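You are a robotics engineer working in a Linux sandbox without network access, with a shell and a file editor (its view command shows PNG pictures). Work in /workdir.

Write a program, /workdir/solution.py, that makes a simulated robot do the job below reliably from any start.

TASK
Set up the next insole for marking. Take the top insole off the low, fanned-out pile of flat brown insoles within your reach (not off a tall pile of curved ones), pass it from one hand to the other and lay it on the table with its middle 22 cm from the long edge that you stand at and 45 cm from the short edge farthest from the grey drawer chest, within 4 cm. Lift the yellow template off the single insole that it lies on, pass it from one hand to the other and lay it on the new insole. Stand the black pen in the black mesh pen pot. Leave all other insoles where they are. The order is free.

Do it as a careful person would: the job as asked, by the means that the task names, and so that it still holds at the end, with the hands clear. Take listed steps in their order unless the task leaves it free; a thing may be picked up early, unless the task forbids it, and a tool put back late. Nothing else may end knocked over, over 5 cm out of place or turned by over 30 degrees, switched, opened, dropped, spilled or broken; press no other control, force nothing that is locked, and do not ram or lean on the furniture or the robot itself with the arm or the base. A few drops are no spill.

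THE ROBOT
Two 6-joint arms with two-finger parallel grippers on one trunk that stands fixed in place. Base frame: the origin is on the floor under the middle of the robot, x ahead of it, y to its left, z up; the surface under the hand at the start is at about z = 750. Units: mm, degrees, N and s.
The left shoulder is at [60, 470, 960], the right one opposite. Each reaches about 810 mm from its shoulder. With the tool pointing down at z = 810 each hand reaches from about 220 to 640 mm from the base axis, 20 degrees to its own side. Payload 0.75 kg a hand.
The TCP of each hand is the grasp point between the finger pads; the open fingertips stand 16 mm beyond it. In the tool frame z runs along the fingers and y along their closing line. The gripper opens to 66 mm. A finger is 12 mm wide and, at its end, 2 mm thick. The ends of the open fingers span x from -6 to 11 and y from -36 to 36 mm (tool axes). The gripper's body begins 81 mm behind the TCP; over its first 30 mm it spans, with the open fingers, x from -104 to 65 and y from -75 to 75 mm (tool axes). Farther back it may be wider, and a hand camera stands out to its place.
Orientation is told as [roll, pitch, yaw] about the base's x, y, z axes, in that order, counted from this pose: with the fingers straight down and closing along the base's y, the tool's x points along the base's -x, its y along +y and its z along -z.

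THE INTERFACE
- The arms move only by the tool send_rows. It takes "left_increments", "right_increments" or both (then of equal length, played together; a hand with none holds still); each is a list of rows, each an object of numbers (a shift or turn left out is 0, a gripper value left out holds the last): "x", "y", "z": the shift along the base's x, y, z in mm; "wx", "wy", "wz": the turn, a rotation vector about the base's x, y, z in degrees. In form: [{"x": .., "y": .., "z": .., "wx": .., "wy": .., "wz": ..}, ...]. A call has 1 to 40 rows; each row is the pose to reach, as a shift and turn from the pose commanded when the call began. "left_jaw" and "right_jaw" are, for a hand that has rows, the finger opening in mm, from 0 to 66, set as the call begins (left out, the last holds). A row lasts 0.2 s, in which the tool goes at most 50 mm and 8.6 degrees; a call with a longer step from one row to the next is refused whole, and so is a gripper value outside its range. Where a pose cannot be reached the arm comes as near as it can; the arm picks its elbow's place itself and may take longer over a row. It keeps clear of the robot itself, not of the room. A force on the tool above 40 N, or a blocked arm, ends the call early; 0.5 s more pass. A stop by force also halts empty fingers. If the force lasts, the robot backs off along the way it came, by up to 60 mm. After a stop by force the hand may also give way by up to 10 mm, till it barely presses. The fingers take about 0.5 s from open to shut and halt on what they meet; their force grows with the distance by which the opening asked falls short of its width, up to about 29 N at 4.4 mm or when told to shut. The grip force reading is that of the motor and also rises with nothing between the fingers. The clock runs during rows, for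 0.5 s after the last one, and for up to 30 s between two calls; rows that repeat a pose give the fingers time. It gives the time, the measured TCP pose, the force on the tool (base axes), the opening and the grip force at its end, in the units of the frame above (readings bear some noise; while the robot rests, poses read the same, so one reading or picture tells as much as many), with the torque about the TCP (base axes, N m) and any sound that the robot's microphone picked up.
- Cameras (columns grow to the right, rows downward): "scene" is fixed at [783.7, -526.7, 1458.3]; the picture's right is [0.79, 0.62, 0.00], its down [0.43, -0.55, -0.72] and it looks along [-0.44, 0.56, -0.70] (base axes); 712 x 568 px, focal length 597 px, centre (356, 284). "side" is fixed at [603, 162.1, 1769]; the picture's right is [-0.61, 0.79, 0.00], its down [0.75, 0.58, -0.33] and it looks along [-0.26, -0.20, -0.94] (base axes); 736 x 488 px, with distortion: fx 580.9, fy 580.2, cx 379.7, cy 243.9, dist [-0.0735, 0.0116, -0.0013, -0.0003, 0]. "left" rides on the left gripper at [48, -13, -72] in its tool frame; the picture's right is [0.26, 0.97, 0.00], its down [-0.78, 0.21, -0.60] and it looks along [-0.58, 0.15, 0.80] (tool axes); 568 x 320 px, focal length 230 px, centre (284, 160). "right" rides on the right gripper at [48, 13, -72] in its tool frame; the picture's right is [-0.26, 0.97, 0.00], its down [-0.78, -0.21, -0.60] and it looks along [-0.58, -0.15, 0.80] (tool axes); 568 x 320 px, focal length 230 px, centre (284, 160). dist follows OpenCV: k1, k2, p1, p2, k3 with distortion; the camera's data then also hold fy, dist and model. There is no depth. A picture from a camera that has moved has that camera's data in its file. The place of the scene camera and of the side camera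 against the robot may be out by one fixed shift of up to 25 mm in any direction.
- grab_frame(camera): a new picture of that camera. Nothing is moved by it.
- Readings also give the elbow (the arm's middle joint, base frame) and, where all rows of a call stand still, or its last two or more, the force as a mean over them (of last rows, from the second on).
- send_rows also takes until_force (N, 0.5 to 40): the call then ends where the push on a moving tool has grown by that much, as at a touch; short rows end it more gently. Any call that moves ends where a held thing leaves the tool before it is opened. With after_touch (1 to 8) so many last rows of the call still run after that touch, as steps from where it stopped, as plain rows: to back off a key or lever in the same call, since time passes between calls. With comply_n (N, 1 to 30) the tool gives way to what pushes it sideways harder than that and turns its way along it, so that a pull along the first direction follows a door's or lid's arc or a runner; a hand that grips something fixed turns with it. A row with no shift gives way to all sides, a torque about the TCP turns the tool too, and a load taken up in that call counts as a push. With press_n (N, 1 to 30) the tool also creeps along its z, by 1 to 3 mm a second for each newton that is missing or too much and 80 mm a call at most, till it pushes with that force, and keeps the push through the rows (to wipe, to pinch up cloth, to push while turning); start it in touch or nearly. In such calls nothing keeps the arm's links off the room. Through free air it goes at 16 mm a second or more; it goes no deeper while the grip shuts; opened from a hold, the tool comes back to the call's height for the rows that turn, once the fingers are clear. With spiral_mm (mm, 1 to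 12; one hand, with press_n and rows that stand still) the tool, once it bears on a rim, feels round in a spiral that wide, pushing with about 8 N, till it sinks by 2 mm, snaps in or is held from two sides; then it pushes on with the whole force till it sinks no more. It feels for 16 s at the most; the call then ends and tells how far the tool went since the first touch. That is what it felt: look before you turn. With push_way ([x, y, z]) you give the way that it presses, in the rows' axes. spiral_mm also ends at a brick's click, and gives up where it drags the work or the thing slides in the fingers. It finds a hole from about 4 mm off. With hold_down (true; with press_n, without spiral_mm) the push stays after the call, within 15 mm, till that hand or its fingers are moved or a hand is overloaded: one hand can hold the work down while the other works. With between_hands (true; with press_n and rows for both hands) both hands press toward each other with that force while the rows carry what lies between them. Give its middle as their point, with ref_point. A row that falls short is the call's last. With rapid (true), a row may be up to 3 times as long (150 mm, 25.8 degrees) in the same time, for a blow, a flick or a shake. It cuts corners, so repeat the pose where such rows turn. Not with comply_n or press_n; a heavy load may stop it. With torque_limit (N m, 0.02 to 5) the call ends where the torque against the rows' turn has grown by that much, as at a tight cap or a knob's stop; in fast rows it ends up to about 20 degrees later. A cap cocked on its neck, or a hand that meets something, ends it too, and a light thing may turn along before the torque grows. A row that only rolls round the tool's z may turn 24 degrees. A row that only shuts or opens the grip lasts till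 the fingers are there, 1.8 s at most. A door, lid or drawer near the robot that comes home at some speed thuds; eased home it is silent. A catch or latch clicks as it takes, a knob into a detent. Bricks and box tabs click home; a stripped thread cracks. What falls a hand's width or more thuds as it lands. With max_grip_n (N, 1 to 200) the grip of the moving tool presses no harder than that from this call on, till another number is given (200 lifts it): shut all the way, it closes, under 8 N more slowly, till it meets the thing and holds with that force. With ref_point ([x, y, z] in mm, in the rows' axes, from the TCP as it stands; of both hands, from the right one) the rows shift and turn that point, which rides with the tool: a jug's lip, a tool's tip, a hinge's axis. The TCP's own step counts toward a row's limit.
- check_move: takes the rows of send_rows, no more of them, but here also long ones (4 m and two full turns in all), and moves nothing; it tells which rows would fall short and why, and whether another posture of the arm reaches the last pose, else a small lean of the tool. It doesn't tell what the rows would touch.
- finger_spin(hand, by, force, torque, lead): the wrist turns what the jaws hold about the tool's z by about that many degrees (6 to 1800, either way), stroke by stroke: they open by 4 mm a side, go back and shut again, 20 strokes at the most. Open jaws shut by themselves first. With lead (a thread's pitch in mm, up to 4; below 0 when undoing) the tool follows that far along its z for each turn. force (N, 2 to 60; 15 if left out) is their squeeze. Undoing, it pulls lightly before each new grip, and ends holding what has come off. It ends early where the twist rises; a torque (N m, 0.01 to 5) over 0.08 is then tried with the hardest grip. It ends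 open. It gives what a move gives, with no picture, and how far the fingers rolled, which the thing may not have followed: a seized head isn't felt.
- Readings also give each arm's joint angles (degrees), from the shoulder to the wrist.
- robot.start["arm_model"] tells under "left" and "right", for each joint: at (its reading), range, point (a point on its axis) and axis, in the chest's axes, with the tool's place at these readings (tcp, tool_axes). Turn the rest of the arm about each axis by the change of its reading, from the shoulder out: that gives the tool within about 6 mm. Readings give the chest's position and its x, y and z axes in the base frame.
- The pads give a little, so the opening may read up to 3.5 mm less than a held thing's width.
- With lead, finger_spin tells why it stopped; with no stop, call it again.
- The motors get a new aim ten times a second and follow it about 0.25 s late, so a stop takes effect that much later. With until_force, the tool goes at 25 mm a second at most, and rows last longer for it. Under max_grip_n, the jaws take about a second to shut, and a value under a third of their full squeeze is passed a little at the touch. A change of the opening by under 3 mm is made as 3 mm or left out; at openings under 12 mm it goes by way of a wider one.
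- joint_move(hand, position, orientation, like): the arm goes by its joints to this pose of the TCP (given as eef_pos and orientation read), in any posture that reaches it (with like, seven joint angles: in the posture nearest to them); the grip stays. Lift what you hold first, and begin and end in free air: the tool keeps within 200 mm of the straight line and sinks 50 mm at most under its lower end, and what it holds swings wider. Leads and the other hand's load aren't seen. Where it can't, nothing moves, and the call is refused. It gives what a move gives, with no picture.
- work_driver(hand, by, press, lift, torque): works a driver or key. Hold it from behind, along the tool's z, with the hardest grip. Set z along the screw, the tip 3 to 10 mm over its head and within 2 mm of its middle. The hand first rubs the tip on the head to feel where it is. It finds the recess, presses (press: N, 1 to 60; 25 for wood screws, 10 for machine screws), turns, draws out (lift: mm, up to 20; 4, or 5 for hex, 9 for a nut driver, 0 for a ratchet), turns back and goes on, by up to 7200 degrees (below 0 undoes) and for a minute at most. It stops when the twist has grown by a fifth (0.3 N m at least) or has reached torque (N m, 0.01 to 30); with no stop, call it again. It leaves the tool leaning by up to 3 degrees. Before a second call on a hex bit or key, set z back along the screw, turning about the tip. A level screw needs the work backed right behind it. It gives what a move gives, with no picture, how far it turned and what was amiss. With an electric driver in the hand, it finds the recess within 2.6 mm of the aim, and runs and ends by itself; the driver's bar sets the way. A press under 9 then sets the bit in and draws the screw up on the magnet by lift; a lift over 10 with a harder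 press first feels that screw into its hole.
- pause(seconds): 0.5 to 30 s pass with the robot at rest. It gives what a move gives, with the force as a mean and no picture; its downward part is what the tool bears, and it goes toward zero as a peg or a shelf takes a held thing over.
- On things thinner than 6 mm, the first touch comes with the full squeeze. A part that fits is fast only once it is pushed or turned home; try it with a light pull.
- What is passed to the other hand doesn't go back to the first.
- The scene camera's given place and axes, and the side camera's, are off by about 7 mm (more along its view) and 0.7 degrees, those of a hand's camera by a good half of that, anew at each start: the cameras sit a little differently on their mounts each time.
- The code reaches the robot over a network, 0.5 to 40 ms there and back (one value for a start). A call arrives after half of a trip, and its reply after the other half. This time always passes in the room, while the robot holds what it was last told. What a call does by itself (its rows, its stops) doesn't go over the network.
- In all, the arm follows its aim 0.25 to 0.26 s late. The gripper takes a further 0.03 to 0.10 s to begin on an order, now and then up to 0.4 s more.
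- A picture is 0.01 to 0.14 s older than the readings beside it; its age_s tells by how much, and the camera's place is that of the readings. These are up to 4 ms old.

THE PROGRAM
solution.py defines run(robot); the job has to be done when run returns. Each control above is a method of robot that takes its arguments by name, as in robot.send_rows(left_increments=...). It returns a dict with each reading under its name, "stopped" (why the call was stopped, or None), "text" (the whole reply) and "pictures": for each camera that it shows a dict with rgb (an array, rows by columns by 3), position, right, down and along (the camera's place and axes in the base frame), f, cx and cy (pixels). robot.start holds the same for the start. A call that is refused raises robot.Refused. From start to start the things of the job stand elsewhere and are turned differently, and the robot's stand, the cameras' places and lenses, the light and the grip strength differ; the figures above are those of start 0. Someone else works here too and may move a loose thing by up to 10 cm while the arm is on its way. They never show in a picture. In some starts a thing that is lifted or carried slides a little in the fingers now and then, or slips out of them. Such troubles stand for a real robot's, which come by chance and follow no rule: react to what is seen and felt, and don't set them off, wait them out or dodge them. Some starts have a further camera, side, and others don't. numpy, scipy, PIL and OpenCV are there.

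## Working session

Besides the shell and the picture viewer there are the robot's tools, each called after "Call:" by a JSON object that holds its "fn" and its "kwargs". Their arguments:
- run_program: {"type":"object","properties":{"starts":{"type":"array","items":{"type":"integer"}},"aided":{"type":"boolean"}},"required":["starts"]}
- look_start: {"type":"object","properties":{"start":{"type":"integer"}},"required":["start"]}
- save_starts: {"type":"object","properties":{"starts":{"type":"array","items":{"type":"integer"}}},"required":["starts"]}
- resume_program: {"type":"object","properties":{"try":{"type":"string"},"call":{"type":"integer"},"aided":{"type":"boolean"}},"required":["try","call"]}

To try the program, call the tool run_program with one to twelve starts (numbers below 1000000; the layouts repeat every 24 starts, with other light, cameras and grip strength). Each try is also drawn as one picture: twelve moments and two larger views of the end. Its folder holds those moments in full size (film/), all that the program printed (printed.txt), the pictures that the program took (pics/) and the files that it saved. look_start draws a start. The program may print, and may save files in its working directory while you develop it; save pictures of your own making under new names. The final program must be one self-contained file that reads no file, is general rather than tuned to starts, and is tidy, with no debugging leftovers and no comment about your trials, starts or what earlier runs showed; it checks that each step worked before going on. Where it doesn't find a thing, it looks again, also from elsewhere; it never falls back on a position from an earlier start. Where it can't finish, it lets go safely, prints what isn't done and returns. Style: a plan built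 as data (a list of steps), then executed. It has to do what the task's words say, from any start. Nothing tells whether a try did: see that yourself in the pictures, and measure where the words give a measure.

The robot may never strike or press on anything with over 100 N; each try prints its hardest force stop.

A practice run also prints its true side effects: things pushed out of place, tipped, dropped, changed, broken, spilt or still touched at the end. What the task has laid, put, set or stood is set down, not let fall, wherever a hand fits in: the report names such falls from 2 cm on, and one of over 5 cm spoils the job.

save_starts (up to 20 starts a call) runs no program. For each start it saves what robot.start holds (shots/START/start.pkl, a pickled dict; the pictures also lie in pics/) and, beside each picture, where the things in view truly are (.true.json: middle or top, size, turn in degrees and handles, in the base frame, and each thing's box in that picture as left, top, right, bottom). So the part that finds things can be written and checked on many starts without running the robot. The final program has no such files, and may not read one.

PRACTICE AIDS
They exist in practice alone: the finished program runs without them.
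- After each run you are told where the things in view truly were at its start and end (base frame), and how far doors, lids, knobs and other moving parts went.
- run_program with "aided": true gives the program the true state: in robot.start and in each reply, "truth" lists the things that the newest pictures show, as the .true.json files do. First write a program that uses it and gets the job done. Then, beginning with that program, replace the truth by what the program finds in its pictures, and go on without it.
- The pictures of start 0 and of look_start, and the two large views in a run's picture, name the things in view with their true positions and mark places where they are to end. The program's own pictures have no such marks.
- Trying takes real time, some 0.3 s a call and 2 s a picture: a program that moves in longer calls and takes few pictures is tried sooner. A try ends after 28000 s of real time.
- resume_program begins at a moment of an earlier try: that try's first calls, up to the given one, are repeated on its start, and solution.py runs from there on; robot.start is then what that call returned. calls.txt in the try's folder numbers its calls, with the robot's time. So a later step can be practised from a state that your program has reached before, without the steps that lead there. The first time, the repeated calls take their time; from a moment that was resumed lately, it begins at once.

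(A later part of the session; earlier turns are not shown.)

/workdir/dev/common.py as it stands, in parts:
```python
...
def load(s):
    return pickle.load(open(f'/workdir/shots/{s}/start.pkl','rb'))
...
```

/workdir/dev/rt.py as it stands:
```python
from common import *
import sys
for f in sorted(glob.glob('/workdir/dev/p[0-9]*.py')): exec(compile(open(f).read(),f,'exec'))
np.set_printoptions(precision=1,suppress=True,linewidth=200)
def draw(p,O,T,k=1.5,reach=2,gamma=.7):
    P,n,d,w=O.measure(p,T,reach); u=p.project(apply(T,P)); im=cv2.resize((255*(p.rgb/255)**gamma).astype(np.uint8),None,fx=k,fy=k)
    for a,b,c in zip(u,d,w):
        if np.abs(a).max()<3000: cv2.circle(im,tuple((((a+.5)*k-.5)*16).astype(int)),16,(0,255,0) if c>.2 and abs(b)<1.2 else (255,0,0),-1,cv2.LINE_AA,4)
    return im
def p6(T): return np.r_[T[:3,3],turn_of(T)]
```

```bash
cd /workdir/runs && cut -c1-210 016_start0/log.txt
```

```text
[1 t=3] l move 309 -> [ 320.8  400.1 1000.    -0.    -0.   -15. ] err [-1.9  0.8  6.1 -1.   0.1  0.1] F [12.4, -4.9, 4.5] op 65.9
[2 t=6] r move 247 -> [ 320.8 -400.1 1000.     0.    -0.    15. ] err [-3.  -3.1  2.8  0.6  0.7 -0.1] F [12.5, 4.3, 3.8] op 65.9
[2 t=6] == find right pen pot
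[3 t=6]   truth ins(410,261,796 y0 t0) tem(315,125,759 y-5 t3) pen(324,-92,755 y-63 t0) pot(584,-209,799 y-66 t0)
[5 t=10] r move 279 -> [ 528.1 -221.1  978.9    3.4   -9.4   14.9] err [ 0.4  0.2 -7.3 -0.2 -0.1 -0.2] F [-19.3, -11.1, -5.7] op 65.9
[6 t=10]   fit pot pic 6 [ 592.  -206.3  756.5    0.3   -3.4   -0. ] d [ 8.  -9.3  6.5  0.3 -3.4 -0. ] q=0.77
[6 t=10]   fit pot pic 6 [ 592.  -206.3  756.5    0.3   -3.4   -0. ] d [-1.  -0.3  6.5  0.3 -3.4 -0. ] q=0.77
[6 t=10]   fit pot pic 6 [ 661.4 -215.   755.4    0.9    0.5    0. ] d [-1.6  3.   5.4  0.9  0.5  0. ] q=0.16
[6 t=10]   found pen pot [ 579.3 -207.5  753.1    0.    -0.    -0. ] skew [-0.3  3.4 -0. ] cal False
[6 t=10] == find right pen
[7 t=14] r move 276 -> [ 320.8 -400.1 1000.     0.    -0.    15. ] err [-0.9 -0.7  4.7  0.3 -0.4 -0.1] F [12.6, 4.6, 1.9] op 65.9
[10 t=22] r move 267 -> [ 360.3 -152.4  916.     0.    -0.   116. ] err [-0.9 -2.2  0.9  0.   1.5 -0. ] F [-9.8, -12.3, -2.5] op 65.9
[11 t=22]   fit pen pic 11 [322.2 -84.6 748.4   1.2  -0.8 114.6] d [-2.8 -4.5 -1.6  1.1  0.5 -1.4] q=0.97
[11 t=22]   fit pen pic 11 [322.4 -84.9 749.    1.   -0.6 114.6] d [-0.1  0.2 -1.   0.9  0.4 -1.4] q=0.97
[11 t=22]   fit pen pic 11 [324.6 -90.8 750.4   0.1  -0.2 -65.8] d [-0.4 -0.7  0.4  0.  -0.2  2.2] q=0.67
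[11 t=22]   fit pen pic 11 [325.8 -91.3 752.4   0.   -0.3 -64.9] d [  0.8 -11.2   2.4  -0.1  -0.3  -0.9] q=0.65
[11 t=22]   fit pen pic 11 [325.3 -91.1 751.4   0.3   0.1 -64.9] d [ 2.8 -5.9  1.4  0.2 -0.1 -0.9] q=0.65
[11 t=22]   found pen [323.6 -87.9 746.8   0.    0.  114.6] skew [-1.4  2.9 -0. ] cal False
[11 t=22] == take_pen
[12 t=25] r move 42 -> [ 345.1 -135.   883.4   15.    -9.6  113.8] err [-1.8 -0.3 -1.5 -0.3  0.7 -0. ] F [0.5, 2.8, 6.1] op 65.9
[13 t=25]   fit pen pic 13 [321.4 -89.7 744.5   0.2  -0.2 114.4] d [-2.2 -1.7 -2.3  0.2  0.1 -0.2] q=0.93
[13 t=25]   rel [-51.2  -0.9 120.8   0.7 -14.7   0.1]
[14 t=27] r move 76 -> [ 342.9 -137.1  805.9   15.2   -9.8  113.6] err [-3.4 -2.9 -0.2 -0.5  0.3 -0.2] F [1.3, 1.5, 5.5] op 65.9
[15 t=27]   fit pen pic 15 [322.1 -87.1 745.5   0.   -0.2 114.7] d [ 0.7  2.5  1.  -0.1 -0.1  0.3] q=0.77
[15 t=27]   rel [-56.3   6.4  43.5   0.4 -14.8  -0.5]
[16 t=29] r move 8 -> [ 343.7 -134.3  807.    15.1   -9.8  114. ] err [-2.5 -0.8 -2.2 -0.3  0.2  0.1] F [-9.7, -11.0, 2.3] op 65.9
[17 t=29]   fit pen pic 17 [322.3 -87.9 746.5  -0.1  -0.2 114.5] d [ 0.2 -0.7  0.9 -0.1 -0.1 -0.2] q=0.81
[17 t=29]   rel [-51.9   2.3  41.4   0.3 -14.9   0.3]
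[18 t=30] r move 4 -> [ 343.7 -135.1  808.1   14.9   -9.8  113.8] err [-0.2  1.2 -0.8  0.   0.3  0.1] F [-2.4, -1.6, -6.8] op 65.9
[19 t=30]   fit pen pic 19 [322.3 -88.  746.9  -0.3  -0.2 114.5] d [-0.  -0.2  0.4 -0.1 -0.1 -0. ] q=0.79
[19 t=30]   rel [-51.6  -0.6  43.6   0.3 -15.2   0.2]
[20 t=32] r move 30 -> [ 343.6 -135.2  777.6   14.7   -9.8  113.8] err [-1.9 -0.7  0.2  0.1  0.3 -0.2] F [3.2, 0.8, 6.9] op 36.0
[21 t=32]   fit pen pic 21 [322.6 -87.1 747.3  -0.4  -0.2 114.7] d [ 0.3  1.   0.4 -0.1 -0.1  0.1] q=0.75
[21 t=32]   rel [-53.5   3.1  13.6   0.2 -15.3  -0.3]
[22 t=34] r move 8 -> [ 344.1 -134.1  770.1   14.6   -9.8  114. ] err [-0.7  1.4 -1.1 -0.1  0.3  0. ] F [-7.7, -9.0, 5.3] op 36.0
[24 t=36] r move 1 -> [ 343.7 -132.4  768.5   14.7   -9.6  113.8] err [-0.4  0.2 -0.4 -0.   0.1  0. ] F [3.3, 3.0, -6.9] op 36.0
[24 t=36] touch_down 0.8999999999999773 [ 343.3 -132.2  768.1   14.8   -9.5  113.8]
[25 t=38] r jaw 0 -> 8.2 29.4 moved [-0.1  0.1  0.4  0.   0.1 -0.1]
[26 t=40] r move 25 -> [ 343.2 -132.1  793.5   14.9   -9.5  113.7] err [-0.5  0.4 -2.9 -0.4  0.7  0. ] F [1.0, 0.8, -9.5] op 8.2
[27 t=43] r move 130 -> [ 342.7 -131.7  920.6   15.3   -8.7  113.7] err [ 2.2  2.8  3.  -0.   0.   0. ] F [0.7, -0.5, -9.0] op 8.2
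[27 t=43] == find right pen pot
[28 t=46] r move 244 -> [ 551.1 -244.7  985.3   -6.   -10.2  114. ] err [ 4.1  3.8  1.4  0.9 -0.2  0.5] F [-19.4, -7.4, -5.7] op 8.2
[29 t=46]   truth ins(410,261,796 y0 t0) tem(315,125,759 y-5 t3) pen(540,-203,961 y-66 t16) pot(584,-209,799 y-66 t0)
[29 t=46]   fit pot pic 29 [ 581.8 -214.1  753.3   -0.9    0.7   -0. ] d [ 2.6 -6.6  0.3 -0.9  0.7  0. ] q=0.74
[29 t=46]   fit pot pic 29 [ 581.9 -214.1  753.3   -1.     0.7   -0. ] d [-2.4 -1.6  3.3 -1.   0.7 -0. ] q=0.74
[29 t=46]   fit pot pic 29 [ 611.3 -183.2  755.4    0.7    0.2   -0. ] d [-1.  -2.7  5.4  0.7  0.2 -0. ] q=0.24
[29 t=46]   found pen pot [ 584.8 -210.2  754.1   -0.     0.    -0. ] skew [-0.5  2.2 -0. ] cal True
[29 t=46] == stand_pen
[30 t=50] r move 54 -> [ 586.1 -210.5 1017.6  -90.    11.   141.6] err [ 4.8  3.9 -6.7 -0.4  1.9  1.8] F [5.8, 4.6, 3.4] op 8.2
[31 t=52] r move 9 -> [ 586.1 -210.5 1004.6  -90.    11.   141.6] err [-0.   1.7 -2.7 -0.2 -0.3  0.5] F [2.9, 1.4, 5.0] op 8.2
[32 t=53] r move 3 -> [ 586.1 -210.5 1004.6  -90.    11.   141.6] err [ 0.8  0.4 -0.5 -0.1 -0.   0.2] F [-3.6, -2.8, -5.4] op 8.2
[33 t=53]   truth ins(410,261,796 y0 t0) tem(315,125,759 y-5 t3) pen(600,-228,950 y-2 t82) pot(584,-209,799 y-66 t0)
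[33 t=53]   fit pot pic 33 [ 581.  -205.8  754.8   -0.5   -0.1   -0. ] d [-3.8  4.4  0.7 -0.5 -0.1 -0. ] q=0.15
[34 t=57] r move 108 -> [ 586.1 -210.5  896.6  -90.    11.   141.6] err [-3.5 -2.7 -3.8 -0.3  0.4 -0.1] F [1.9, 2.1, 4.0] op 8.2
[40 t=64] r move 1 -> [ 582.7 -213.1  878.7  -90.4   11.6  141.7] err [-0.2  0.  -0.4  0.1 -0.  -0. ] F [10.0, 8.3, -7.2] op 8.2
[40 t=64] touch_down 14.5 [ 582.5 -213.1  878.3  -90.3   11.5  141.7]
[41 t=66] r jaw 45 -> 45.1 0.1 moved [-0.5 -0.1  0.1  0.1 -0.  -0. ]
[42 t=69] r move 45 -> [ 542.4 -203.3  897.3  -90.3   11.4  141.6] err [-3.3 -2.9 -5.8 -0.7  0.8 -0.1] F [11.8, 9.9, -9.5] op 45.1
[43 t=70] r move 80 -> [ 539.1 -206.2  971.5  -89.6   12.5  142.4] err [-0.5 -0.3 -1.5 -0.2  0.4 -0.2] F [1.4, 0.0, -8.5] op 45.1
[43 t=70] == check_pen
[43 t=70] == find right pen pot
[44 t=74] r move 46 -> [ 531.7 -250.5  981.4  -25.   -15.6  166.2] err [ 0.6 -1.1  4.  -0.1  0.5 -1.2] F [-15.6, -6.7, -4.3] op 45.1
[45 t=74]   truth ins(410,261,796 y0 t0) tem(315,125,759 y-5 t3) pen(578,-202,816 y93 t114) pot(584,-209,799 y-66 t0)
[45 t=74]   fit pot pic 45 [ 585.8 -208.3  755.9    0.3   -0.    -0. ] d [ 1.   1.9  1.8  0.3 -0.   0. ] q=0.80
[45 t=74]   fit pot pic 45 [ 585.8 -208.3  755.9    0.3   -0.     0. ] d [ 0.  -1.1  5.9  0.3 -0.   0. ] q=0.80
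[45 t=74]   fit pot pic 45 [ 613.  -157.9  750.1    0.6   -0.    -0. ] d [-0.8  1.3  0.1  0.6 -0.  -0. ] q=0.19
[45 t=74]   found pen pot [ 585.7 -209.4  755.7   -0.     0.     0. ] skew [-0.8  2.2 -0. ] cal True
[46 t=81] r move 259 -> [ 320.8 -400.1 1000.     0.    -0.    15. ] err [ 0.8  0.5 10.8 -1.8  2.5 -0.2] F [9.9, 3.8, 1.1] op 45.1
[46 t=81] == find left insole
[49 t=84] l move 138 -> [321.5 272.9 956.    0.   -0.    0. ] err [-1.2  0.4 -0.7  0.4 -0.3 -0.2] F [-10.6, 10.1, -3.4] op 65.9
[50 t=84]   fit ins pic 50 [408.7 269.8 796.3   2.6   1.   -0.3] d [-3.3 -3.1  6.3  2.6  1.  -0.3] q=0.96
[50 t=84]   fit ins pic 50 [408.7 269.8 796.3   2.6   0.9  -0.3] d [-2.2 -2.   6.3  2.6  0.9 -0.3] q=0.96
[50 t=84]   fit ins pic 50 [408.8 269.8 796.1   2.5   0.9  -0.3] d [-30.1   2.   26.1   2.5   0.9  -0.3] q=0.96
[50 t=84]   fit ins pic 50 [408.3 269.8 796.5   2.8   0.9  -0.3] d [ 17.4  -1.9 -13.5   2.8   0.9  -0.3] q=0.97
[50 t=84]   fit ins pic 50 [409.8 278.1 793.7  -1.1  -0.7 177.1] d [-2.2  5.2  3.7  0.4 -0.7 -2.9] q=0.42
[50 t=84]   fit ins pic 50 [410.3 278.2 793.3  -1.   -0.4 177. ] d [-0.5  6.4  3.3  0.3 -0.7 -3. ] q=0.42
[50 t=84]   found insole [410.7 262.1 798.2  -0.    0.   -0.3] skew [-2.8 -0.9  0. ] cal False
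[50 t=84] == find_goal
[50 t=84] == find left table's corner
[51 t=88] l move 134 -> [ 320.8  400.1 1000.    -0.    -0.   -15. ] err [ 1.1  1.1  5.4 -0.5 -0.3  0. ] F [-0.5, -1.7, -9.4] op 65.9
[54 t=91] l move 125 -> [249.5 327.  936.    0.   -0.    0. ] err [ 0.7  0.3  3.2  0.4 -0.7  0.1] F [1.9, -1.4, 7.4] op 65.9
[55 t=91]   fit corner pic 55 [259.7 398.4 748.1   0.8  -1.3  -0. ] d [ 4.7 -8.6 -1.9  0.8 -1.3 -0. ] q=0.93
[55 t=91]   fit corner pic 55 [259.8 398.4 748.1   0.8  -1.3  -0. ] d [-0.2 -5.6 -1.9  0.8 -1.3 -0. ] q=0.94
[55 t=91]   fit corner pic 55 [257.9 395.7 756.7   1.6  -0.6   0.2] d [12.9 11.7  6.7  1.7 -0.5 -5.8] q=0.93
[55 t=91]   found table's corner [255.4 395.8 747.    0.   -0.   -0.1] skew [-3.6  0.5  0.1] cal True
[55 t=91]   goal [474.9 -54.4 750.    0.   -0.   -0.1]
[55 t=91] == find left insole
[56 t=93] l move 99 -> [320.2 262.5 964.2  -0.   -0.   -0.3] err [-0.7 -0.3 -1.3  0.5  0.  -0.2] F [-10.6, 11.0, -4.5] op 65.9
[57 t=93]   fit ins pic 57 [409.5 259.2 793.8  -0.5   1.   -0. ] d [-1.1 -2.9 -4.4 -0.5  1.   0.3] q=0.96
[57 t=93]   fit ins pic 57 [409.6 259.2 793.8  -0.8   1.   -0. ] d [ 0.  -1.8  3.8 -0.8  1.  -0. ] q=0.96
[57 t=93]   fit ins pic 57 [409.6 259.1 793.7  -0.8   0.9  -0. ] d [-23.9   2.2  23.7  -0.8   0.9  -0. ] q=0.96
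[57 t=93]   fit ins pic 57 [424.4 256.9 772.8   1.6  -2.7   0. ] d [-29.1  -0.1  20.8   1.6  -2.7   0. ] q=0.56
[57 t=93]   fit ins pic 57 [409.6 268.2 801.6   6.   -0.3 175.6] d [-1.1  6.2  3.4  0.2  3.9 -4. ] q=0.42
[57 t=93]   fit ins pic 57 [400.2 267.7 808.2   4.8   0.6 176.4] d [-9.3  6.7 18.2 -0.4  3.1 -3.6] q=0.42
[57 t=93]   found insole [412.2 261.5 795.   -0.    0.   -0. ] skew [-2.8 -0.4  0. ] cal True
[57 t=93] == take insole
[58 t=97] l move 112 -> [368.1 252.9 861.9  10.    5.    0.4] err [ 0.  -0.6 -2.   0.1 -0.1 -0.3] F [-10.7, 8.0, 1.1] op 65.9
[59 t=97]   fit ins pic 59 [411.7 261.4 793.5  -1.1   0.3  -0.1] d [-0.5 -0.1 -1.5 -1.1  0.3 -0.1] q=0.94
[59 t=97]   rel [-49.3  -7.6  50.4  11.    4.6   0.4]
[60 t=98] l move 29 -> [367.8 253.5 830.7   8.9   5.3   0.2] err [-2.5  1.5 -1.5  0.1 -0.   0.3] F [3.0, -2.1, 5.8] op 65.9
[61 t=98]   fit ins pic 61 [410.9 261.8 792.8  -1.4   0.1  -0.2] d [-0.8  0.4 -0.7 -0.3 -0.2 -0.1] q=0.95
[61 t=98]   rel [-51.7  -4.7  20.2  10.4   5.2   0.8]
[62 t=100] l move 12 -> [366.7 253.9 816.4   8.6   5.1   0.2] err [-3.2  2.  -3.7  0.3  0.4 -0. ] F [2.8, -2.8, 6.2] op 65.9
[63 t=100]   fit ins pic 63 [411.  262.1 792.8  -1.   -0.2  -0.4] d [ 0.1  0.3 -0.1  0.3 -0.3 -0.1] q=0.94
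[63 t=100]   rel [-53.   -3.9   4.5  10.    5.7   0.5]
[64 t=102] l move 5 -> [366.7 259.1 816.    9.    4.7   0.1] err [-2.5  1.9 -4.1  0.2  0.4 -0.3] F [12.5, -11.1, -6.0] op 65.9
[65 t=102]   truth ins(410,262,796 y0 t0) tem(315,125,759 y-5 t3) pen(578,-202,816 y93 t114) pot(584,-209,799 y-66 t0)
[65 t=102]   fit ins pic 65 [410.8 262.7 792.8  -0.8  -0.3  -0.8] d [-0.2  0.6  0.   0.3 -0.1 -0.5] q=0.94
[65 t=102]   rel [-52.4   0.1   3.7   9.9   5.5   0.6]
[66 t=104] l move 3 -> [366.5 261.3 809.6   2.3   4.6  -0.7] err [-2.2  0.8 -1.   0.2  0.1  0.1] F [13.2, -9.8, -4.7] op 65.9
[67 t=104]   truth ins(410,262,796 y-1 t0) tem(315,125,759 y-5 t3) pen(578,-202,816 y93 t114) pot(584,-209,799 y-66 t0)
[67 t=104]   fit ins pic 67 [409.9 263.2 791.   -0.8  -0.1  -1.3] d [-0.9  0.4 -1.8 -0.   0.3 -0.5] q=0.94
[67 t=104]   rel [-51.   -1.2   1.8   3.2   4.9   0.7]
[68 t=107] l jaw 0 -> 43.0 23.9 moved [ 0.2 -1.1  1.8 -0.6 -0.4 -0.1]
[69 t=109] l move 25 -> [364.9 261.3 835.    1.8   4.4  -0.8] err [-1.1  0.7 -2.1  0.   0.2 -0.1] F [-3.0, 0.7, -10.5] op 41.8
[69 t=109] == hand_over insole
[70 t=110] l move 6 -> [363.8 262.  839.2   1.8   4.6  -0.9] err [-0.7  0.5  0.   0.1 -0.  -0. ] F [-2.2, 1.8, -10.2] op 41.6
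[71 t=113] l move 231 -> [378.9  32.3 839.1   1.8   4.9  20.6] err [-1.7  0.9 -4.4  1.  -0.3 -0.2] F [-16.0, 23.2, 0.1] op 41.6
[72 t=114] l move 4 -> [378.9  32.3 831.1   1.8   4.9  20.6] err [-2.5 -0.7 -7.4  0.7 -0.  -0.2] F [6.6, -9.1, 4.4] op 41.6
[73 t=116] l move 8 -> [378.9  32.3 831.1   1.8   4.9  20.6] err [-2.4  1.4 -7.1  0.8  0.8  0. ] F [15.6, -21.4, -2.2] op 41.6
[74 t=117] l move 8 -> [378.9  32.3 831.1   1.8   4.9  20.6] err [ 0.   2.9 -6.7  0.6  0.9  0.1] F [-1.4, 0.8, -7.7] op 41.6
[75 t=119] l move 7 -> [378.9  32.3 831.1   1.8   4.9  20.6] err [ 1.5  1.5 -1.7  0.3  0.   0.2] F [-2.5, 3.1, -7.8] op 41.6
[76 t=119]   truth ins(424,46,817 y15 t1) tem(315,125,759 y-5 t3) pen(578,-202,816 y93 t114) pot(584,-209,799 y-66 t0)
[76 t=119]   fit ins pic 76 [424.1  45.5 809.7  -3.5  -0.3  13.3] d [ 2.5 -6.7 -0.3 -3.7 -0.9 -6.9] q=0.82
[77 t=123] r move 360 -> [238.2 -60.  925.2   1.9 -45.   14. ] err [-0.3 -1.5 -3.4 -0.9 -0.6 -0.1] F [-1.2, -14.3, 1.7] op 65.9
[78 t=124] r move 85 -> [265.2  11.2 888.1   1.9 -45.   14. ] err [-1.4 -1.  -5.6 -0.7 -0.1 -0. ] F [-3.4, -14.0, 2.8] op 65.9
[79 t=124]   truth ins(425,45,820 y15 t1) tem(315,125,759 y-5 t3) pen(578,-202,816 y93 t114) pot(584,-209,799 y-66 t0)
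[79 t=124]   fit ins pic 79 [416.2  61.3 809.4  -0.2   2.2  13.9] d [-7.9 15.8 -0.3  3.   2.8  0.6] q=0.75
[80 t=126] r move 52 -> [297.4  28.  846.1   1.9 -45.   14. ] err [-0.9 -1.5 -6.1 -0.6 -0.2 -0. ] F [-4.6, -14.0, 4.6] op 65.9
[81 t=126]   truth ins(425,45,821 y15 t1) tem(315,125,759 y-5 t3) pen(578,-202,816 y93 t114) pot(584,-209,799 y-66 t0)
[81 t=126]   fit ins pic 81 [418.7  55.6 815.4  -3.2  -0.1  13.3] d [-1.4 -0.5  0.9  0.3  0.2  0. ] q=0.70
[81 t=126]   rel [-117.6   -1.3    9.1   -0.9  -45.1    0.4]
[82 t=128] r move 8 -> [296.1  27.3 847.2   2.2 -44.9  13.9] err [  0.3  -3.5 -10.4  -1.4   0.3  -0. ] F [2.3, 13.5, -5.7] op 65.9
[83 t=128]   truth ins(425,44,821 y16 t1) tem(315,125,759 y-5 t3) pen(578,-202,816 y93 t114) pot(584,-209,799 y-66 t0)
[83 t=128]   fit ins pic 83 [427.6  56.2 816.2  -2.3   0.3  12.8] d [ 8.9  0.7  0.8  0.9  0.6 -0.5] q=0.66
[83 t=128]   rel [-127.3   -3.7    3.9   -1.9  -44.7    1.3]
[84 t=129] r move 16 -> [305.1  28.7 848.8   2.9 -44.5  13. ] err [ 1.4  1.2 -2.4 -0.3  0.  -0.2] F [-0.8, -0.4, -7.6] op 65.9
[85 t=129]   truth ins(425,44,822 y16 t1) tem(315,125,759 y-5 t3) pen(578,-202,816 y93 t114) pot(584,-209,799 y-66 t0)
[85 t=129]   fit ins pic 85 [418.9  54.5 817.1  -2.5  -0.2  13.2] d [-8.7 -1.8  0.9 -0.2 -0.5  0.5] q=0.68
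[85 t=129]   rel [-107.4    0.6   14.3   -0.3  -44.4   -0.6]
[86 t=131] r move 11 -> [296.3  26.1 848.7   2.8 -44.9  13.5] err [-0.   1.   2.9  0.6  0.1  0.3] F [3.4, 19.1, -7.1] op 65.9
[87 t=131]   fit ins pic 87 [421.7  55.4 817.4  -1.9   0.4  13. ] d [ 2.8  0.9  0.3  0.5  0.6 -0.2] q=0.73
[87 t=131]   rel [-120.8    0.2   18.     0.2  -45.5    0.5]
[88 t=133] r move 31 -> [318.6  30.8 830.1   3.3 -44.4  13.1] err [ 1.   1.9 10.9  1.5 -0.4  0.2] F [-4.5, -13.4, 5.0] op 65.9
[89 t=133]   truth ins(425,44,823 y16 t1) tem(315,125,759 y-5 t3) pen(578,-202,816 y93 t114) pot(584,-209,799 y-66 t0)
[89 t=133]   fit ins pic 89 [418.   54.3 817.6  -3.4  -0.1  13.4] d [-3.7 -1.1  0.2 -1.4 -0.7  0.4] q=0.77
[89 t=133]   rel [-92.8   1.4   8.2   2.7 -45.3  -1.3]
[90 t=136] r jaw 0 -> 35.8 27.1 moved [ 1.2 -0.5 -1.  -0.2  0.3 -0.2]
[91 t=139] l jaw 66 -> 65.9 0.0 moved [ 4.8  0.7  6.4 -0.4 -0.9  0.4]
[92 t=141] l move 25 -> [390.3  34.3 860.4   1.5   4.1  21.2] err [ 0.5 -3.5  4.  -0.5 -0.  -0.5] F [-5.3, 4.9, -7.6] op 65.9
[93 t=143] l move 100 -> [400.8  90.8 944.4   1.    4.2  20.7] err [ 2.5 -6.2  5.4 -0.4 -0.5 -0.2] F [19.2, -22.0, 2.5] op 65.9
[94 t=146] l move 330 -> [ 320.8  400.1 1000.    -0.    -0.   -15. ] err [-1.7  2.9 13.6 -1.5  1.1 -0.1] F [13.7, -4.9, 3.5] op 65.9
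[94 t=146] == lay insole
[95 t=146]   truth ins(430,49,822 y16 t1) tem(315,125,759 y-5 t3) pen(578,-202,816 y93 t114) pot(584,-209,799 y-66 t0)
[95 t=146]   fit ins pic 95 [416.   58.4 820.   -0.6   0.9  13.9] d [-2.1  2.4  3.1  2.5  1.3  0.3] q=0.64
[96 t=149] r move 139 -> [382.6 -89.2 817.3   7.7 -45.3  18.3] err [-2.3 -1.  -3.7 -0.   0.8  0.2] F [6.0, 12.3, -3.9] op 38.1
[97 t=150] r move 21 -> [382.6 -89.2 792.3   7.7 -45.3  18.3] err [-0.4  0.2  4.7  0.3 -0.1  0.2] F [-4.1, -9.0, 7.1] op 38.1
[98 t=150]   truth ins(491,-62,790 y22 t3) tem(315,125,759 y-5 t3) pen(578,-202,816 y93 t114) pot(584,-209,799 y-66 t0)
[98 t=150]   fit ins pic 98 [476.5 -52.6 778.3   0.9  -0.3  20.3] d [ 2.2  0.9 -1.2  0.6 -0.2  0.1] q=0.77
[99 t=152] r move 16 -> [380.3 -89.6 781.2   7.1 -45.   18.4] err [ 1.  -0.6  0.2  0.2 -0.   0. ] F [-4.2, -10.3, 6.3] op 38.1
[104 t=158] r move 1 -> [381.2 -89.1 769.    7.5 -45.4  18.3] err [ 0.1  0.3 -0.4  0.1  0.  -0. ] F [2.0, 4.7, -5.9] op 38.1
[104 t=158] touch_down 12.799999999999955 [381.3 -88.8 768.6   7.5 -45.4  18.2]
[105 t=161] r jaw 66 -> 65.9 0.1 moved [0.4 0.1 0.8 0.1 0.  0. ]
[106 t=163] r move 45 -> [351.2 -99.3 800.8   7.7 -45.4  18.2] err [-0.9 -4.  -2.6 -0.3  0.2 -0.2] F [6.8, 9.7, -10.7] op 65.9
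[107 t=165] r move 80 -> [ 350.3 -103.3  878.2    7.3  -45.1   18.1] err [ 0.5  2.3  0.7 -0.1  0.2 -0.2] F [-0.1, -1.3, -9.2] op 65.9
[107 t=165] == check_insole
[107 t=165] == find right insole
[108 t=168] r move 57 -> [390.9 -84.3 916.2   0.   -0.   19.9] err [ 1.1  2.1  2.1  0.3 -0.3 -0.8] F [-13.6, -14.5, -2.1] op 65.9
[109 t=168]   truth ins(491,-62,756 y22 t0) tem(315,125,759 y-5 t3) pen(578,-202,816 y93 t114) pot(584,-209,799 y-66 t0)
[109 t=168]   fit ins pic 109 [495.3 -70.6 757.5  -2.8  -1.4  18.6] d [ 19.3 -17.2   7.4  -3.   -1.6  -1.3] q=0.98
[109 t=168]   fit ins pic 109 [495.3 -70.6 757.5  -2.8  -1.4  18.6] d [-3.6 -0.   5.5 -2.6 -1.8  0.6] q=0.98
[109 t=168]   fit ins pic 109 [495.3 -70.6 757.6  -2.8  -1.4  18.6] d [  4.4  -0.  -12.4  -2.5  -1.8   0.6] q=0.98
[109 t=168]   fit ins pic 109 [ 442.6  -96.1  812.5   -2.2   -1.5 -152.2] d [ 3.7  2.5  2.5 -1.5  1.3 -2.2] q=0.47
[109 t=168]   fit ins pic 109 [ 496.   -63.4  747.9    2.5    0.8 -158.6] d [ 20.  -10.   -2.3   0.4  -1.4   1.4] q=0.24
[109 t=168]   fit ins pic 109 [ 497.6  -68.9  754.9    3.8    1.8 -162.5] d [-1.2  1.6  2.9  1.6 -2.4 -0.5] q=0.27
[109 t=168]   found insole [495.3 -70.6 757.5  -2.8  -1.4  18.6] skew [-3.7 -0.6 -0.7] cal True
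[109 t=168] TROUBLE the insole lies 26 mm from its place
[109 t=168] == recover
```

View /workdir/runs/016_start3/film.png

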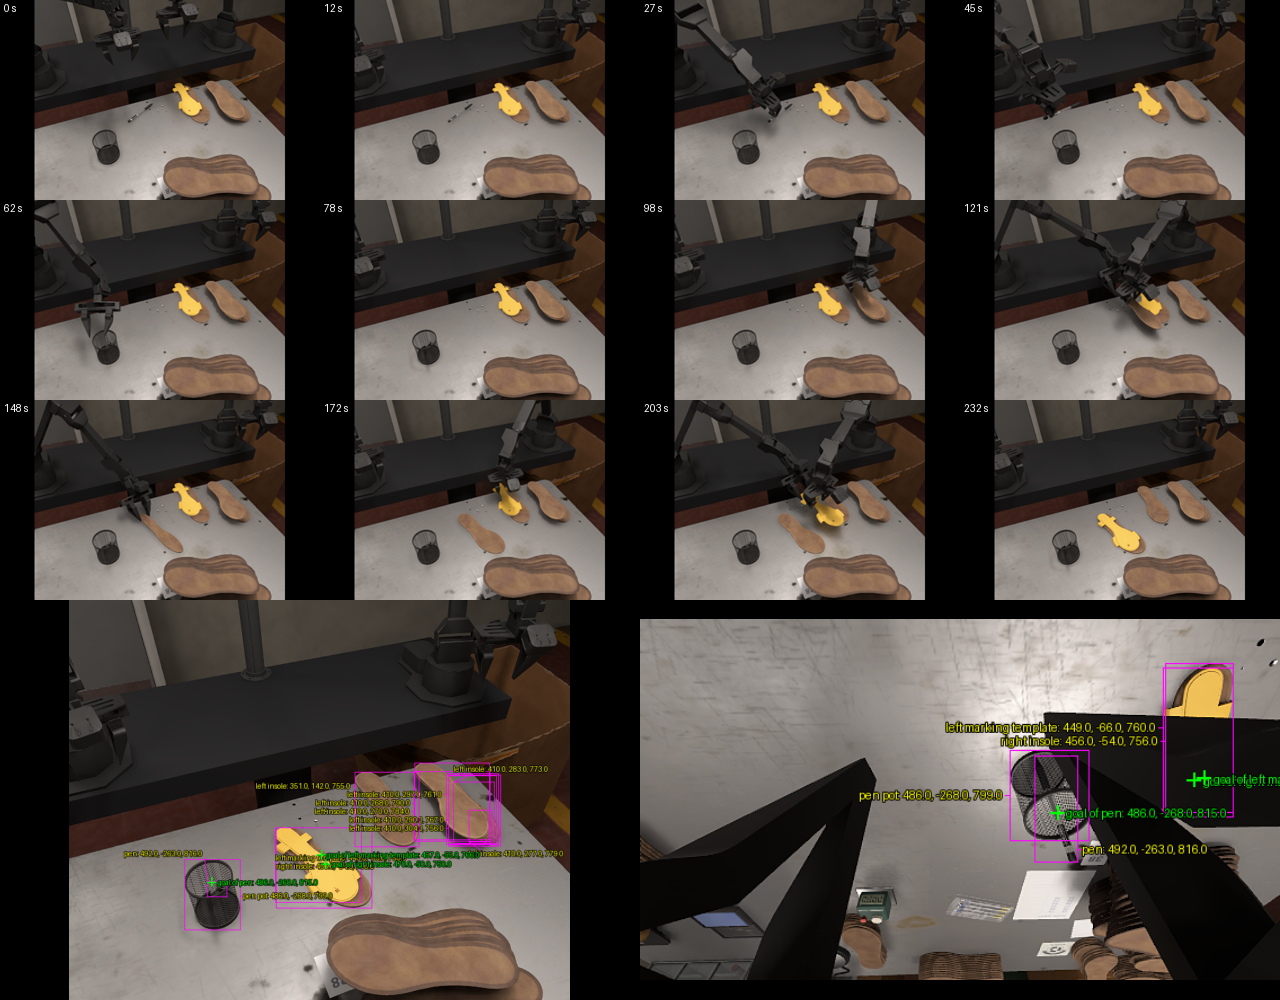

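```bash
cd /workdir/runs && awk '/== hand_over insole/{f=1} f' 016_start3/log.txt | grep -v " move " | sed 's/pen(.*//' | cut -c1-150 | awk '!(/fit/ && /q=0.[0-4]/)'
```

```text
[68 t=105] == hand_over insole
[72 t=110]   truth ins(419,43,820 y17 t1) tem(315,125,759 y-5 t3) 
[72 t=110]   fit ins pic 72 [421.1  45.  814.3  -3.   -0.3  13.8] d [ 1.9 -5.1 -1.5 -3.  -0.7 -6.5] q=0.82
[75 t=117]   truth ins(419,44,819 y17 t1) tem(315,125,759 y-5 t3) 
[75 t=117]   fit ins pic 75 [437.3  44.1 828.6  -2.6  -2.9  15.1] d [16.1 -0.9 14.4  0.7 -2.5  1.3] q=0.70
[77 t=118]   fit ins pic 77 [433.6  41.6 820.6  -3.   -0.6  14. ] d [-1.7  2.4 -0.1  0.1 -0.3  0.2] q=0.69
[77 t=118]   rel [-117.    -4.6   11.6   -0.7  -44.3    0. ]
[79 t=120]   fit ins pic 79 [434.4  41.7 820.3  -3.1  -0.7  14.2] d [ 0.7  0.1 -0.3 -0.1 -0.2  0.2] q=0.69
[79 t=120]   rel [-118.3    1.7   16.1    0.3  -45.    -0.1]
[81 t=122]   fit ins pic 81 [434.   41.8 820.5  -3.   -0.5  14.2] d [-0.4  0.2  0.2  0.1  0.2 -0. ] q=0.69
[81 t=122]   rel [-117.7   -3.2   12.6   -0.6  -45.2    0.3]
[83 t=123]   fit ins pic 83 [433.9  42.  820.1  -3.1  -0.5  14.2] d [-0.1  0.1 -0.4 -0.1  0.   0. ] q=0.67
[83 t=123]   rel [-117.6   -3.    13.1   -0.5  -44.9    0.3]
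[85 t=124]   fit ins pic 85 [434.3  41.8 819.6  -3.4  -0.6  14.3] d [ 0.5 -0.1 -0.4 -0.3 -0.1  0.1] q=0.67
[85 t=124]   rel [-118.8    0.1   16.1    0.   -44.9   -0.1]
[87 t=127]   truth ins(419,45,819 y17 t1) tem(315,125,759 y-5 t3) 
[87 t=127]   fit ins pic 87 [432.8  42.4 820.   -2.5  -0.4  14.2] d [-1.6  0.5  0.3  0.8  0.3 -0.1] q=0.71
[87 t=127]   rel [-96.1  -0.8   1.4  -0.4 -45.7   0.3]
[88 t=129] r jaw 0 -> 36.5 32.6 moved [ 1.8  0.6  0.  -0.2 -0.1  0.1]
[89 t=132] l jaw 66 -> 65.9 0.0 moved [ 1.1  2.4 -2.3 -0.2  0.1  0.5]
[92 t=139] == lay insole
[93 t=139]   truth ins(421,46,817 y17 t1) tem(315,125,759 y-5 t3) 
[93 t=139]   fit ins pic 93 [434.8  42.7 819.1   1.4   0.5  14.7] d [1.8 0.  0.7 3.5 1.4 0.7] q=0.61
[96 t=143]   truth ins(453,-53,779 y21 t1) tem(315,125,759 y-5 t3) 
[96 t=143]   fit ins pic 96 [466.5 -49.9 783.2   1.5  -0.2  19.9] d [-2.7  1.1  0.3  0.5  0.3  0.2] q=0.61
[99 t=148] touch_down 0.20000000000004547 [371.7 -85.2 776.4   3.1 -47.2  19.7]
[100 t=150] r jaw 66 -> 65.9 0.1 moved [ 1.2  1.6  2.4  0.2 -0.4  0.3]
[102 t=154] == check_insole
[102 t=154] == find right insole
[104 t=157]   truth ins(456,-56,756 y21 t0) tem(315,125,759 y-5 t3) 
[104 t=157]   fit ins pic 104 [453.5 -63.5 752.9  -0.1   2.2  20.2] d [-14.9 -11.8 -10.8  -0.6   2.8   0.6] q=1.00
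[104 t=157]   fit ins pic 104 [453.5 -63.5 752.9  -0.    2.2  20.1] d [ 2.2  1.3  0.9 -0.4  2.2  2.1] q=1.00
[104 t=157]   fit ins pic 104 [453.5 -63.5 752.9  -0.1   2.2  20.2] d [ -5.8  -6.7 -17.1  -0.5   2.2  -3.8] q=1.00
[104 t=157]   fit ins pic 104 [453.4 -63.5 752.9  -0.    2.2  20.1] d [ 18.1   5.3 -17.1  -0.4   2.2   2.1] q=1.00
[104 t=157]   found insole [453.5 -63.5 752.9  -0.    2.2  20.1] skew [ 1.8  0.7 -1.4] cal True
[105 t=162] == find left template
[109 t=166]   fit tpl pic 109 [320.  131.9 756.3   3.8  -1.7  -5.5] d [24.  -1.3  4.3  3.8 -1.9  0.5] q=0.96
[109 t=166]   fit tpl pic 109 [320.  131.9 756.2   3.8  -1.8  -5.5] d [-4.  -0.4  4.2  3.7 -2.   0.5] q=0.96
[109 t=166]   fit tpl pic 109 [319.9 131.8 756.3   3.8  -1.7  -5.5] d [ 11.9  -0.5 -15.7   3.7  -1.9   0.5] q=0.96
[109 t=166]   found template [320.  131.9 756.2   3.8  -1.8  -5.5] skew [-0.8 -3.7  0. ] cal True
[109 t=166] == take template
[111 t=169]   fit tpl pic 111 [318.1 130.7 753.    3.6  -2.1  -5.4] d [-1.9 -1.1 -3.2 -0.2 -0.3  0. ] q=0.99
[111 t=169]   rel [-21.8   5.2  55.8   0.5   5.4  -0.1]
[113 t=170]   fit tpl pic 113 [317.5 131.2 753.2   3.7  -2.   -5.2] d [-0.6  0.4  0.2  0.1  0.1  0.2] q=0.96
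[113 t=170]   rel [-22.9   4.2  22.3  -0.2   4.8  -0.3]
[115 t=172]   fit tpl pic 115 [317.6 130.9 753.2   3.6  -2.   -5.3] d [ 0.1 -0.3 -0.  -0.1 -0.  -0. ] q=0.96
[115 t=172]   rel [-22.8   4.2  22.3   0.1   5.1  -0.2]
[117 t=174]   fit tpl pic 117 [317.4 131.1 752.9   3.8  -2.1  -5.2] d [-0.1  0.2 -0.3  0.1 -0.2  0. ] q=0.93
[117 t=174]   rel [-20.3   1.2  11.8  -0.5   5.1   0.5]
[119 t=175]   fit tpl pic 119 [317.4 131.3 753.1   3.7  -2.1  -5.2] d [-0.1  0.2  0.2 -0.1  0.   0. ] q=0.90
[119 t=175]   rel [-22.7   3.6   8.5   0.4   5.1   0.1]
[121 t=177]   truth ins(456,-56,756 y21 t0) tem(315,125,758 y-5 t3) 
[121 t=177]   fit tpl pic 121 [317.5 131.4 751.7   3.7  -2.6  -5.3] d [ 0.1  0.1 -1.4 -0.1 -0.5 -0.1] q=0.88
[121 t=177]   rel [-22.9   3.1   6.8   0.    5.5   0.3]
[122 t=179] l jaw 0 -> 34.2 32.9 moved [ 0.2  0.4 -0.   0.2 -0.   0.1]
[123 t=181] == hand_over template
[129 t=189]   truth ins(456,-56,756 y21 t0) tem(418,48,818 y19 t0) 
[129 t=189]   fit tpl pic 129 [420.5  52.3 811.1   0.1  -0.5  17.7] d [ 1.4  0.2 -0.2 -0.  -0.8 -2.4] q=0.90
[132 t=195]   truth ins(456,-56,756 y21 t0) tem(419,48,819 y19 t0) 
[132 t=195]   fit tpl pic 132 [427.5  44.6 821.6   0.7  -0.5  17.8] d [ 7.  -7.7 10.5  0.6  0.1  0.1] q=0.73
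[134 t=196]   truth ins(456,-56,756 y21 t0) tem(419,48,820 y19 t0) 
[134 t=196]   fit tpl pic 134 [426.5  45.3 820.5   0.1  -0.5  17.9] d [-1.3  1.5 -1.   0.   0.   0.1] q=0.71
[134 t=196]   rel [-108.1   -0.6   17.9   -0.2  -45.     0.1]
[136 t=198]   fit tpl pic 136 [424.4  45.6 820.5  -0.4  -0.4  18.2] d [-2.   0.3  0.  -0.5  0.   0.3] q=0.70
[136 t=198]   rel [-88.4  -0.5  -3.8  -0.1 -44.7  -0. ]
[137 t=201] r jaw 0 -> 38.7 33.0 moved [ 0.6  1.4  0.7  0.3 -0.1 -0. ]
[138 t=203] l jaw 66 -> 65.9 0.0 moved [ 1.9 -0.6  2.8 -0.4 -0.4  0.4]
[141 t=211] == lay template
[142 t=211]   truth ins(456,-56,756 y21 t0) tem(421,48,819 y20 t1) 
[142 t=211]   fit tpl pic 142 [424.1  45.6 819.7  -0.4   0.1  18.7] d [-1.  -0.1  0.4 -0.1  0.5  0.5] q=0.69
[145 t=215]   truth ins(456,-56,756 y21 t0) tem(450,-66,784 y21 t1) 
[145 t=215]   fit tpl pic 145 [454.2 -62.5 785.9  -0.   -0.5  20.5] d [-0.3  0.  -0.2 -0.3  0.1  0.1] q=0.71
[148 t=219] touch_down 0.6000000000000227 [364.5 -93.1 781.1   8.2 -45.3  18.4]
[149 t=221] r jaw 66 -> 65.6 0.0 moved [ 0.6  1.4  1.5  0.3 -0.2  0. ]
[151 t=225] == check_template
[151 t=225] == find right template
[153 t=228]   truth ins(456,-54,756 y21 t0) tem(449,-66,760 y21 t3) 
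[153 t=228]   fit tpl pic 153 [448.2 -76.4 754.1   1.9   3.   20. ] d [ -5.2 -14.9 -17.2   1.3   3.5  -0.3] q=0.93
[153 t=228]   fit tpl pic 153 [448.3 -76.4 753.8   2.2   2.9  19.9] d [-0.3 -2.   1.8  1.7  3.2  1.9] q=0.93
[153 t=228]   fit tpl pic 153 [448.2 -76.4 754.2   1.9   3.   20. ] d [  3.6   2.  -17.8   1.4   3.2   2. ] q=0.93
[153 t=228]   found template [448.3 -76.4 753.8   2.2   2.9  19.9] skew [ 1.2  0.6 -1.5] cal True
```

```bash
cd /workdir/dev && cat > m1.py <<'EOF'
from rt import *
import matplotlib; matplotlib.use('Agg'); import matplotlib.pyplot as plt
EOF
python3 m1.py 2>&1 | tail -1; cat > m1.py <<'EOF'
from rt import *
np.set_printoptions(precision=2,suppress=True,linewidth=200)
run=glob.glob(f'/workdir/runs/{sys.argv[1]}')[0]; F,M,P=pickle.load(open(run+'/fits.pkl','rb'))
for n,q0,a0,a1,q1,qt in M:
    if n==sys.argv[2]: print(q1[:3].round(), 'dq',q1-q0,'lead',a1-q1)
EOF
python3 m1.py 016_start0 right | tail -36
```

```text
ModuleNotFoundError: No module named 'matplotlib'
[28. 29. 66.] dq [ 14.2   44.86 -51.94  -1.17  -3.42  14.65] lead [ 0.1   0.69 -1.58  0.07  1.5  -0.25]
[ 15. -18. 120.] dq [-12.92 -47.39  53.96  -0.07  -0.44 -13.05] lead [ 0.02 -0.22  0.83 -0.38 -0.27  0.03]
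[47. 18. 93.] dq [ 31.78  36.66 -26.63  -0.77  -7.73 -68.99] lead [ 0.85  0.76 -0.08 -1.5  -1.06  1.05]
[ 44.  19. 102.] dq [ -3.3    0.42   8.24  18.13 -13.26 -12.01] lead [-0.23  0.66  0.66  0.   -0.8  -0.19]
[ 44.  26. 107.] dq [  0.08   7.55   5.28   3.65 -12.45  -5.07] lead [-0.23  1.33 -0.17  0.55 -0.36 -0.72]
[ 44.  27. 106.] dq [ 0.44  0.76 -1.22 -0.19  0.28  0.07] lead [-0.    0.84 -0.93 -0.12  0.44 -0.25]
[ 44.  27. 106.] dq [-0.09 -0.01 -0.65  0.1   0.57  0.14] lead [-0.22 -1.23 -0.19 -0.43 -0.05  0.33]
[ 44.  30. 107.] dq [ 0.08  3.51  1.2   2.16 -4.52 -2.33] lead [ 0.19  1.11  0.17 -0.3  -0.28  0.13]
[ 44.  32. 106.] dq [ 0.38  1.75 -1.14 -0.17 -0.55  0.12] lead [ 0.06  0.61 -0.22 -0.29 -0.49  0.  ]
[ 44.  32. 106.] dq [ 0.04 -0.04 -0.05 -0.04  0.17  0.09] lead [-0.   -1.   -0.18 -0.22  0.19  0.1 ]
[ 44.  29. 105.] dq [ 0.02 -2.69 -0.81 -1.75  4.01  2.38] lead [ 0.01 -1.61  0.05 -0.14 -0.42 -0.11]
[44. 16. 97.] dq [  0.07 -13.2   -8.39  -5.54  20.57   8.64] lead [-0.05 -1.31  0.66 -0.07 -0.52 -0.19]
[24. 29. 63.] dq [-19.93  13.12 -33.4  -13.69  13.   -13.47] lead [-0.05  0.13  0.93 -1.14  0.1   0.68]
[40. 26. 85.] dq [ 16.21  -3.05  21.82 -76.45 -25.49   7.98] lead [ 0.79  0.1   1.7  -2.45  1.7   3.62]
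[41. 26. 88.] dq [ 0.7   0.38  2.63 -5.    1.18  7.03] lead [ 0.09  0.68  0.15  0.88  0.59 -0.79]
[41. 26. 87.] dq [-0.16 -0.11 -0.47  0.91  0.16 -0.96] lead [-0.15 -1.05 -0.48  0.37  0.43 -0.07]
[41. 37. 93.] dq [  0.2   10.51   5.79 -13.28  -0.75  20.87] lead [ 0.12  1.09 -0.44 -0.12  0.13 -0.3 ]
[41. 39. 93.] dq [ 0.01 -0.08  0.06  0.01 -0.    0.06] lead [ 0.06 -0.94 -0.61  0.27 -0.11 -0.31]
[ 46.  33. 100.] dq [ 4.48 -5.31  6.8   2.99  3.36  0.29] lead [ 0.15 -1.06 -0.2  -0.12  0.2   0.32]
[46. 24. 98.] dq [  0.05  -9.04  -2.7    9.5    0.71 -15.22] lead [ 0.1  -1.08 -0.4  -0.32  0.02  0.32]
[25. 18. 82.] dq [-20.8   -5.73 -15.69  82.39   4.64 -75.05] lead [-0.17  0.76  0.59  0.52 -1.24 -1.49]
[ 16. -15. 116.] dq [ -9.06 -33.91  33.87  -0.72  22.37 143.68] lead [-1.03 -2.58  4.19  1.26 -4.6  -1.15]
[ 85.  16. 109.] dq [ 69.52  31.91  -6.81 -57.4  -22.46 103.91] lead [-0.06  0.34 -0.68  0.29 -0.37 -0.21]
[83. 32. 91.] dq [ -2.63  15.45 -17.66   0.88  -1.03  -3.67] lead [-0.41  0.28 -0.64  0.37 -0.45 -0.41]
[78. 38. 88.] dq [-4.66  6.16 -3.07 -1.66 -8.3   1.82] lead [-0.35  0.27 -0.73  0.28 -0.37 -0.4 ]
[78. 38. 89.] dq [-0.23 -0.14  0.51  0.62 -0.29 -0.54] lead [-0.08 -1.94  0.43  0.05 -0.31  0.24]
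[77. 38. 87.] dq [-1.15 -0.32 -1.71  0.87 -0.56 -0.85] lead [-0.11 -1.58  0.23 -0.09 -0.57  0.3 ]
[78. 36. 90.] dq [ 1.05 -1.88  2.72 -1.64 -0.69  2.16] lead [ 0.29 -0.45  0.3  -0.12  0.32  0.08]
[75. 39. 87.] dq [-2.73  2.47 -2.28 -1.12 -2.71  0.14] lead [-0.1   2.28 -1.09  0.42  0.32 -0.8 ]
[ 60.  29. 115.] dq [-15.3  -10.46  28.47 -38.5  -19.01  27.34] lead [-0.11 -1.06  0.22  0.01  0.45 -0.23]
[ 60.  32. 115.] dq [ 0.05  3.02 -0.27 -7.19  1.19  7.73] lead [ 0.21  1.71 -0.9  -0.18  0.5   0.24]
[ 60.  34. 114.] dq [ 0.18  2.36 -0.4  -1.98  0.81  2.48] lead [ 0.41  0.96 -0.67  0.6   0.35 -0.58]
[ 60.  36. 114.] dq [ 0.   -0.04 -0.04  0.09 -0.04 -0.05] lead [ 0.2  -1.01 -0.51  0.29  0.17 -0.28]
[ 63.  29. 121.] dq [ 3.32 -7.61  6.99  5.88  1.34 -3.21] lead [ 0.31 -0.94 -0.05  0.48  0.18 -0.54]
[ 63.  16. 119.] dq [  0.1  -12.44  -1.57  26.57  -0.42 -29.75] lead [ 0.1  -1.15  0.17 -1.22  0.03  1.13]
[48. 32. 71.] dq [-14.88  15.48 -48.22  81.58  45.97 -84.65] lead [-0.29  0.84 -0.01  0.28  0.2  -1.04]
```

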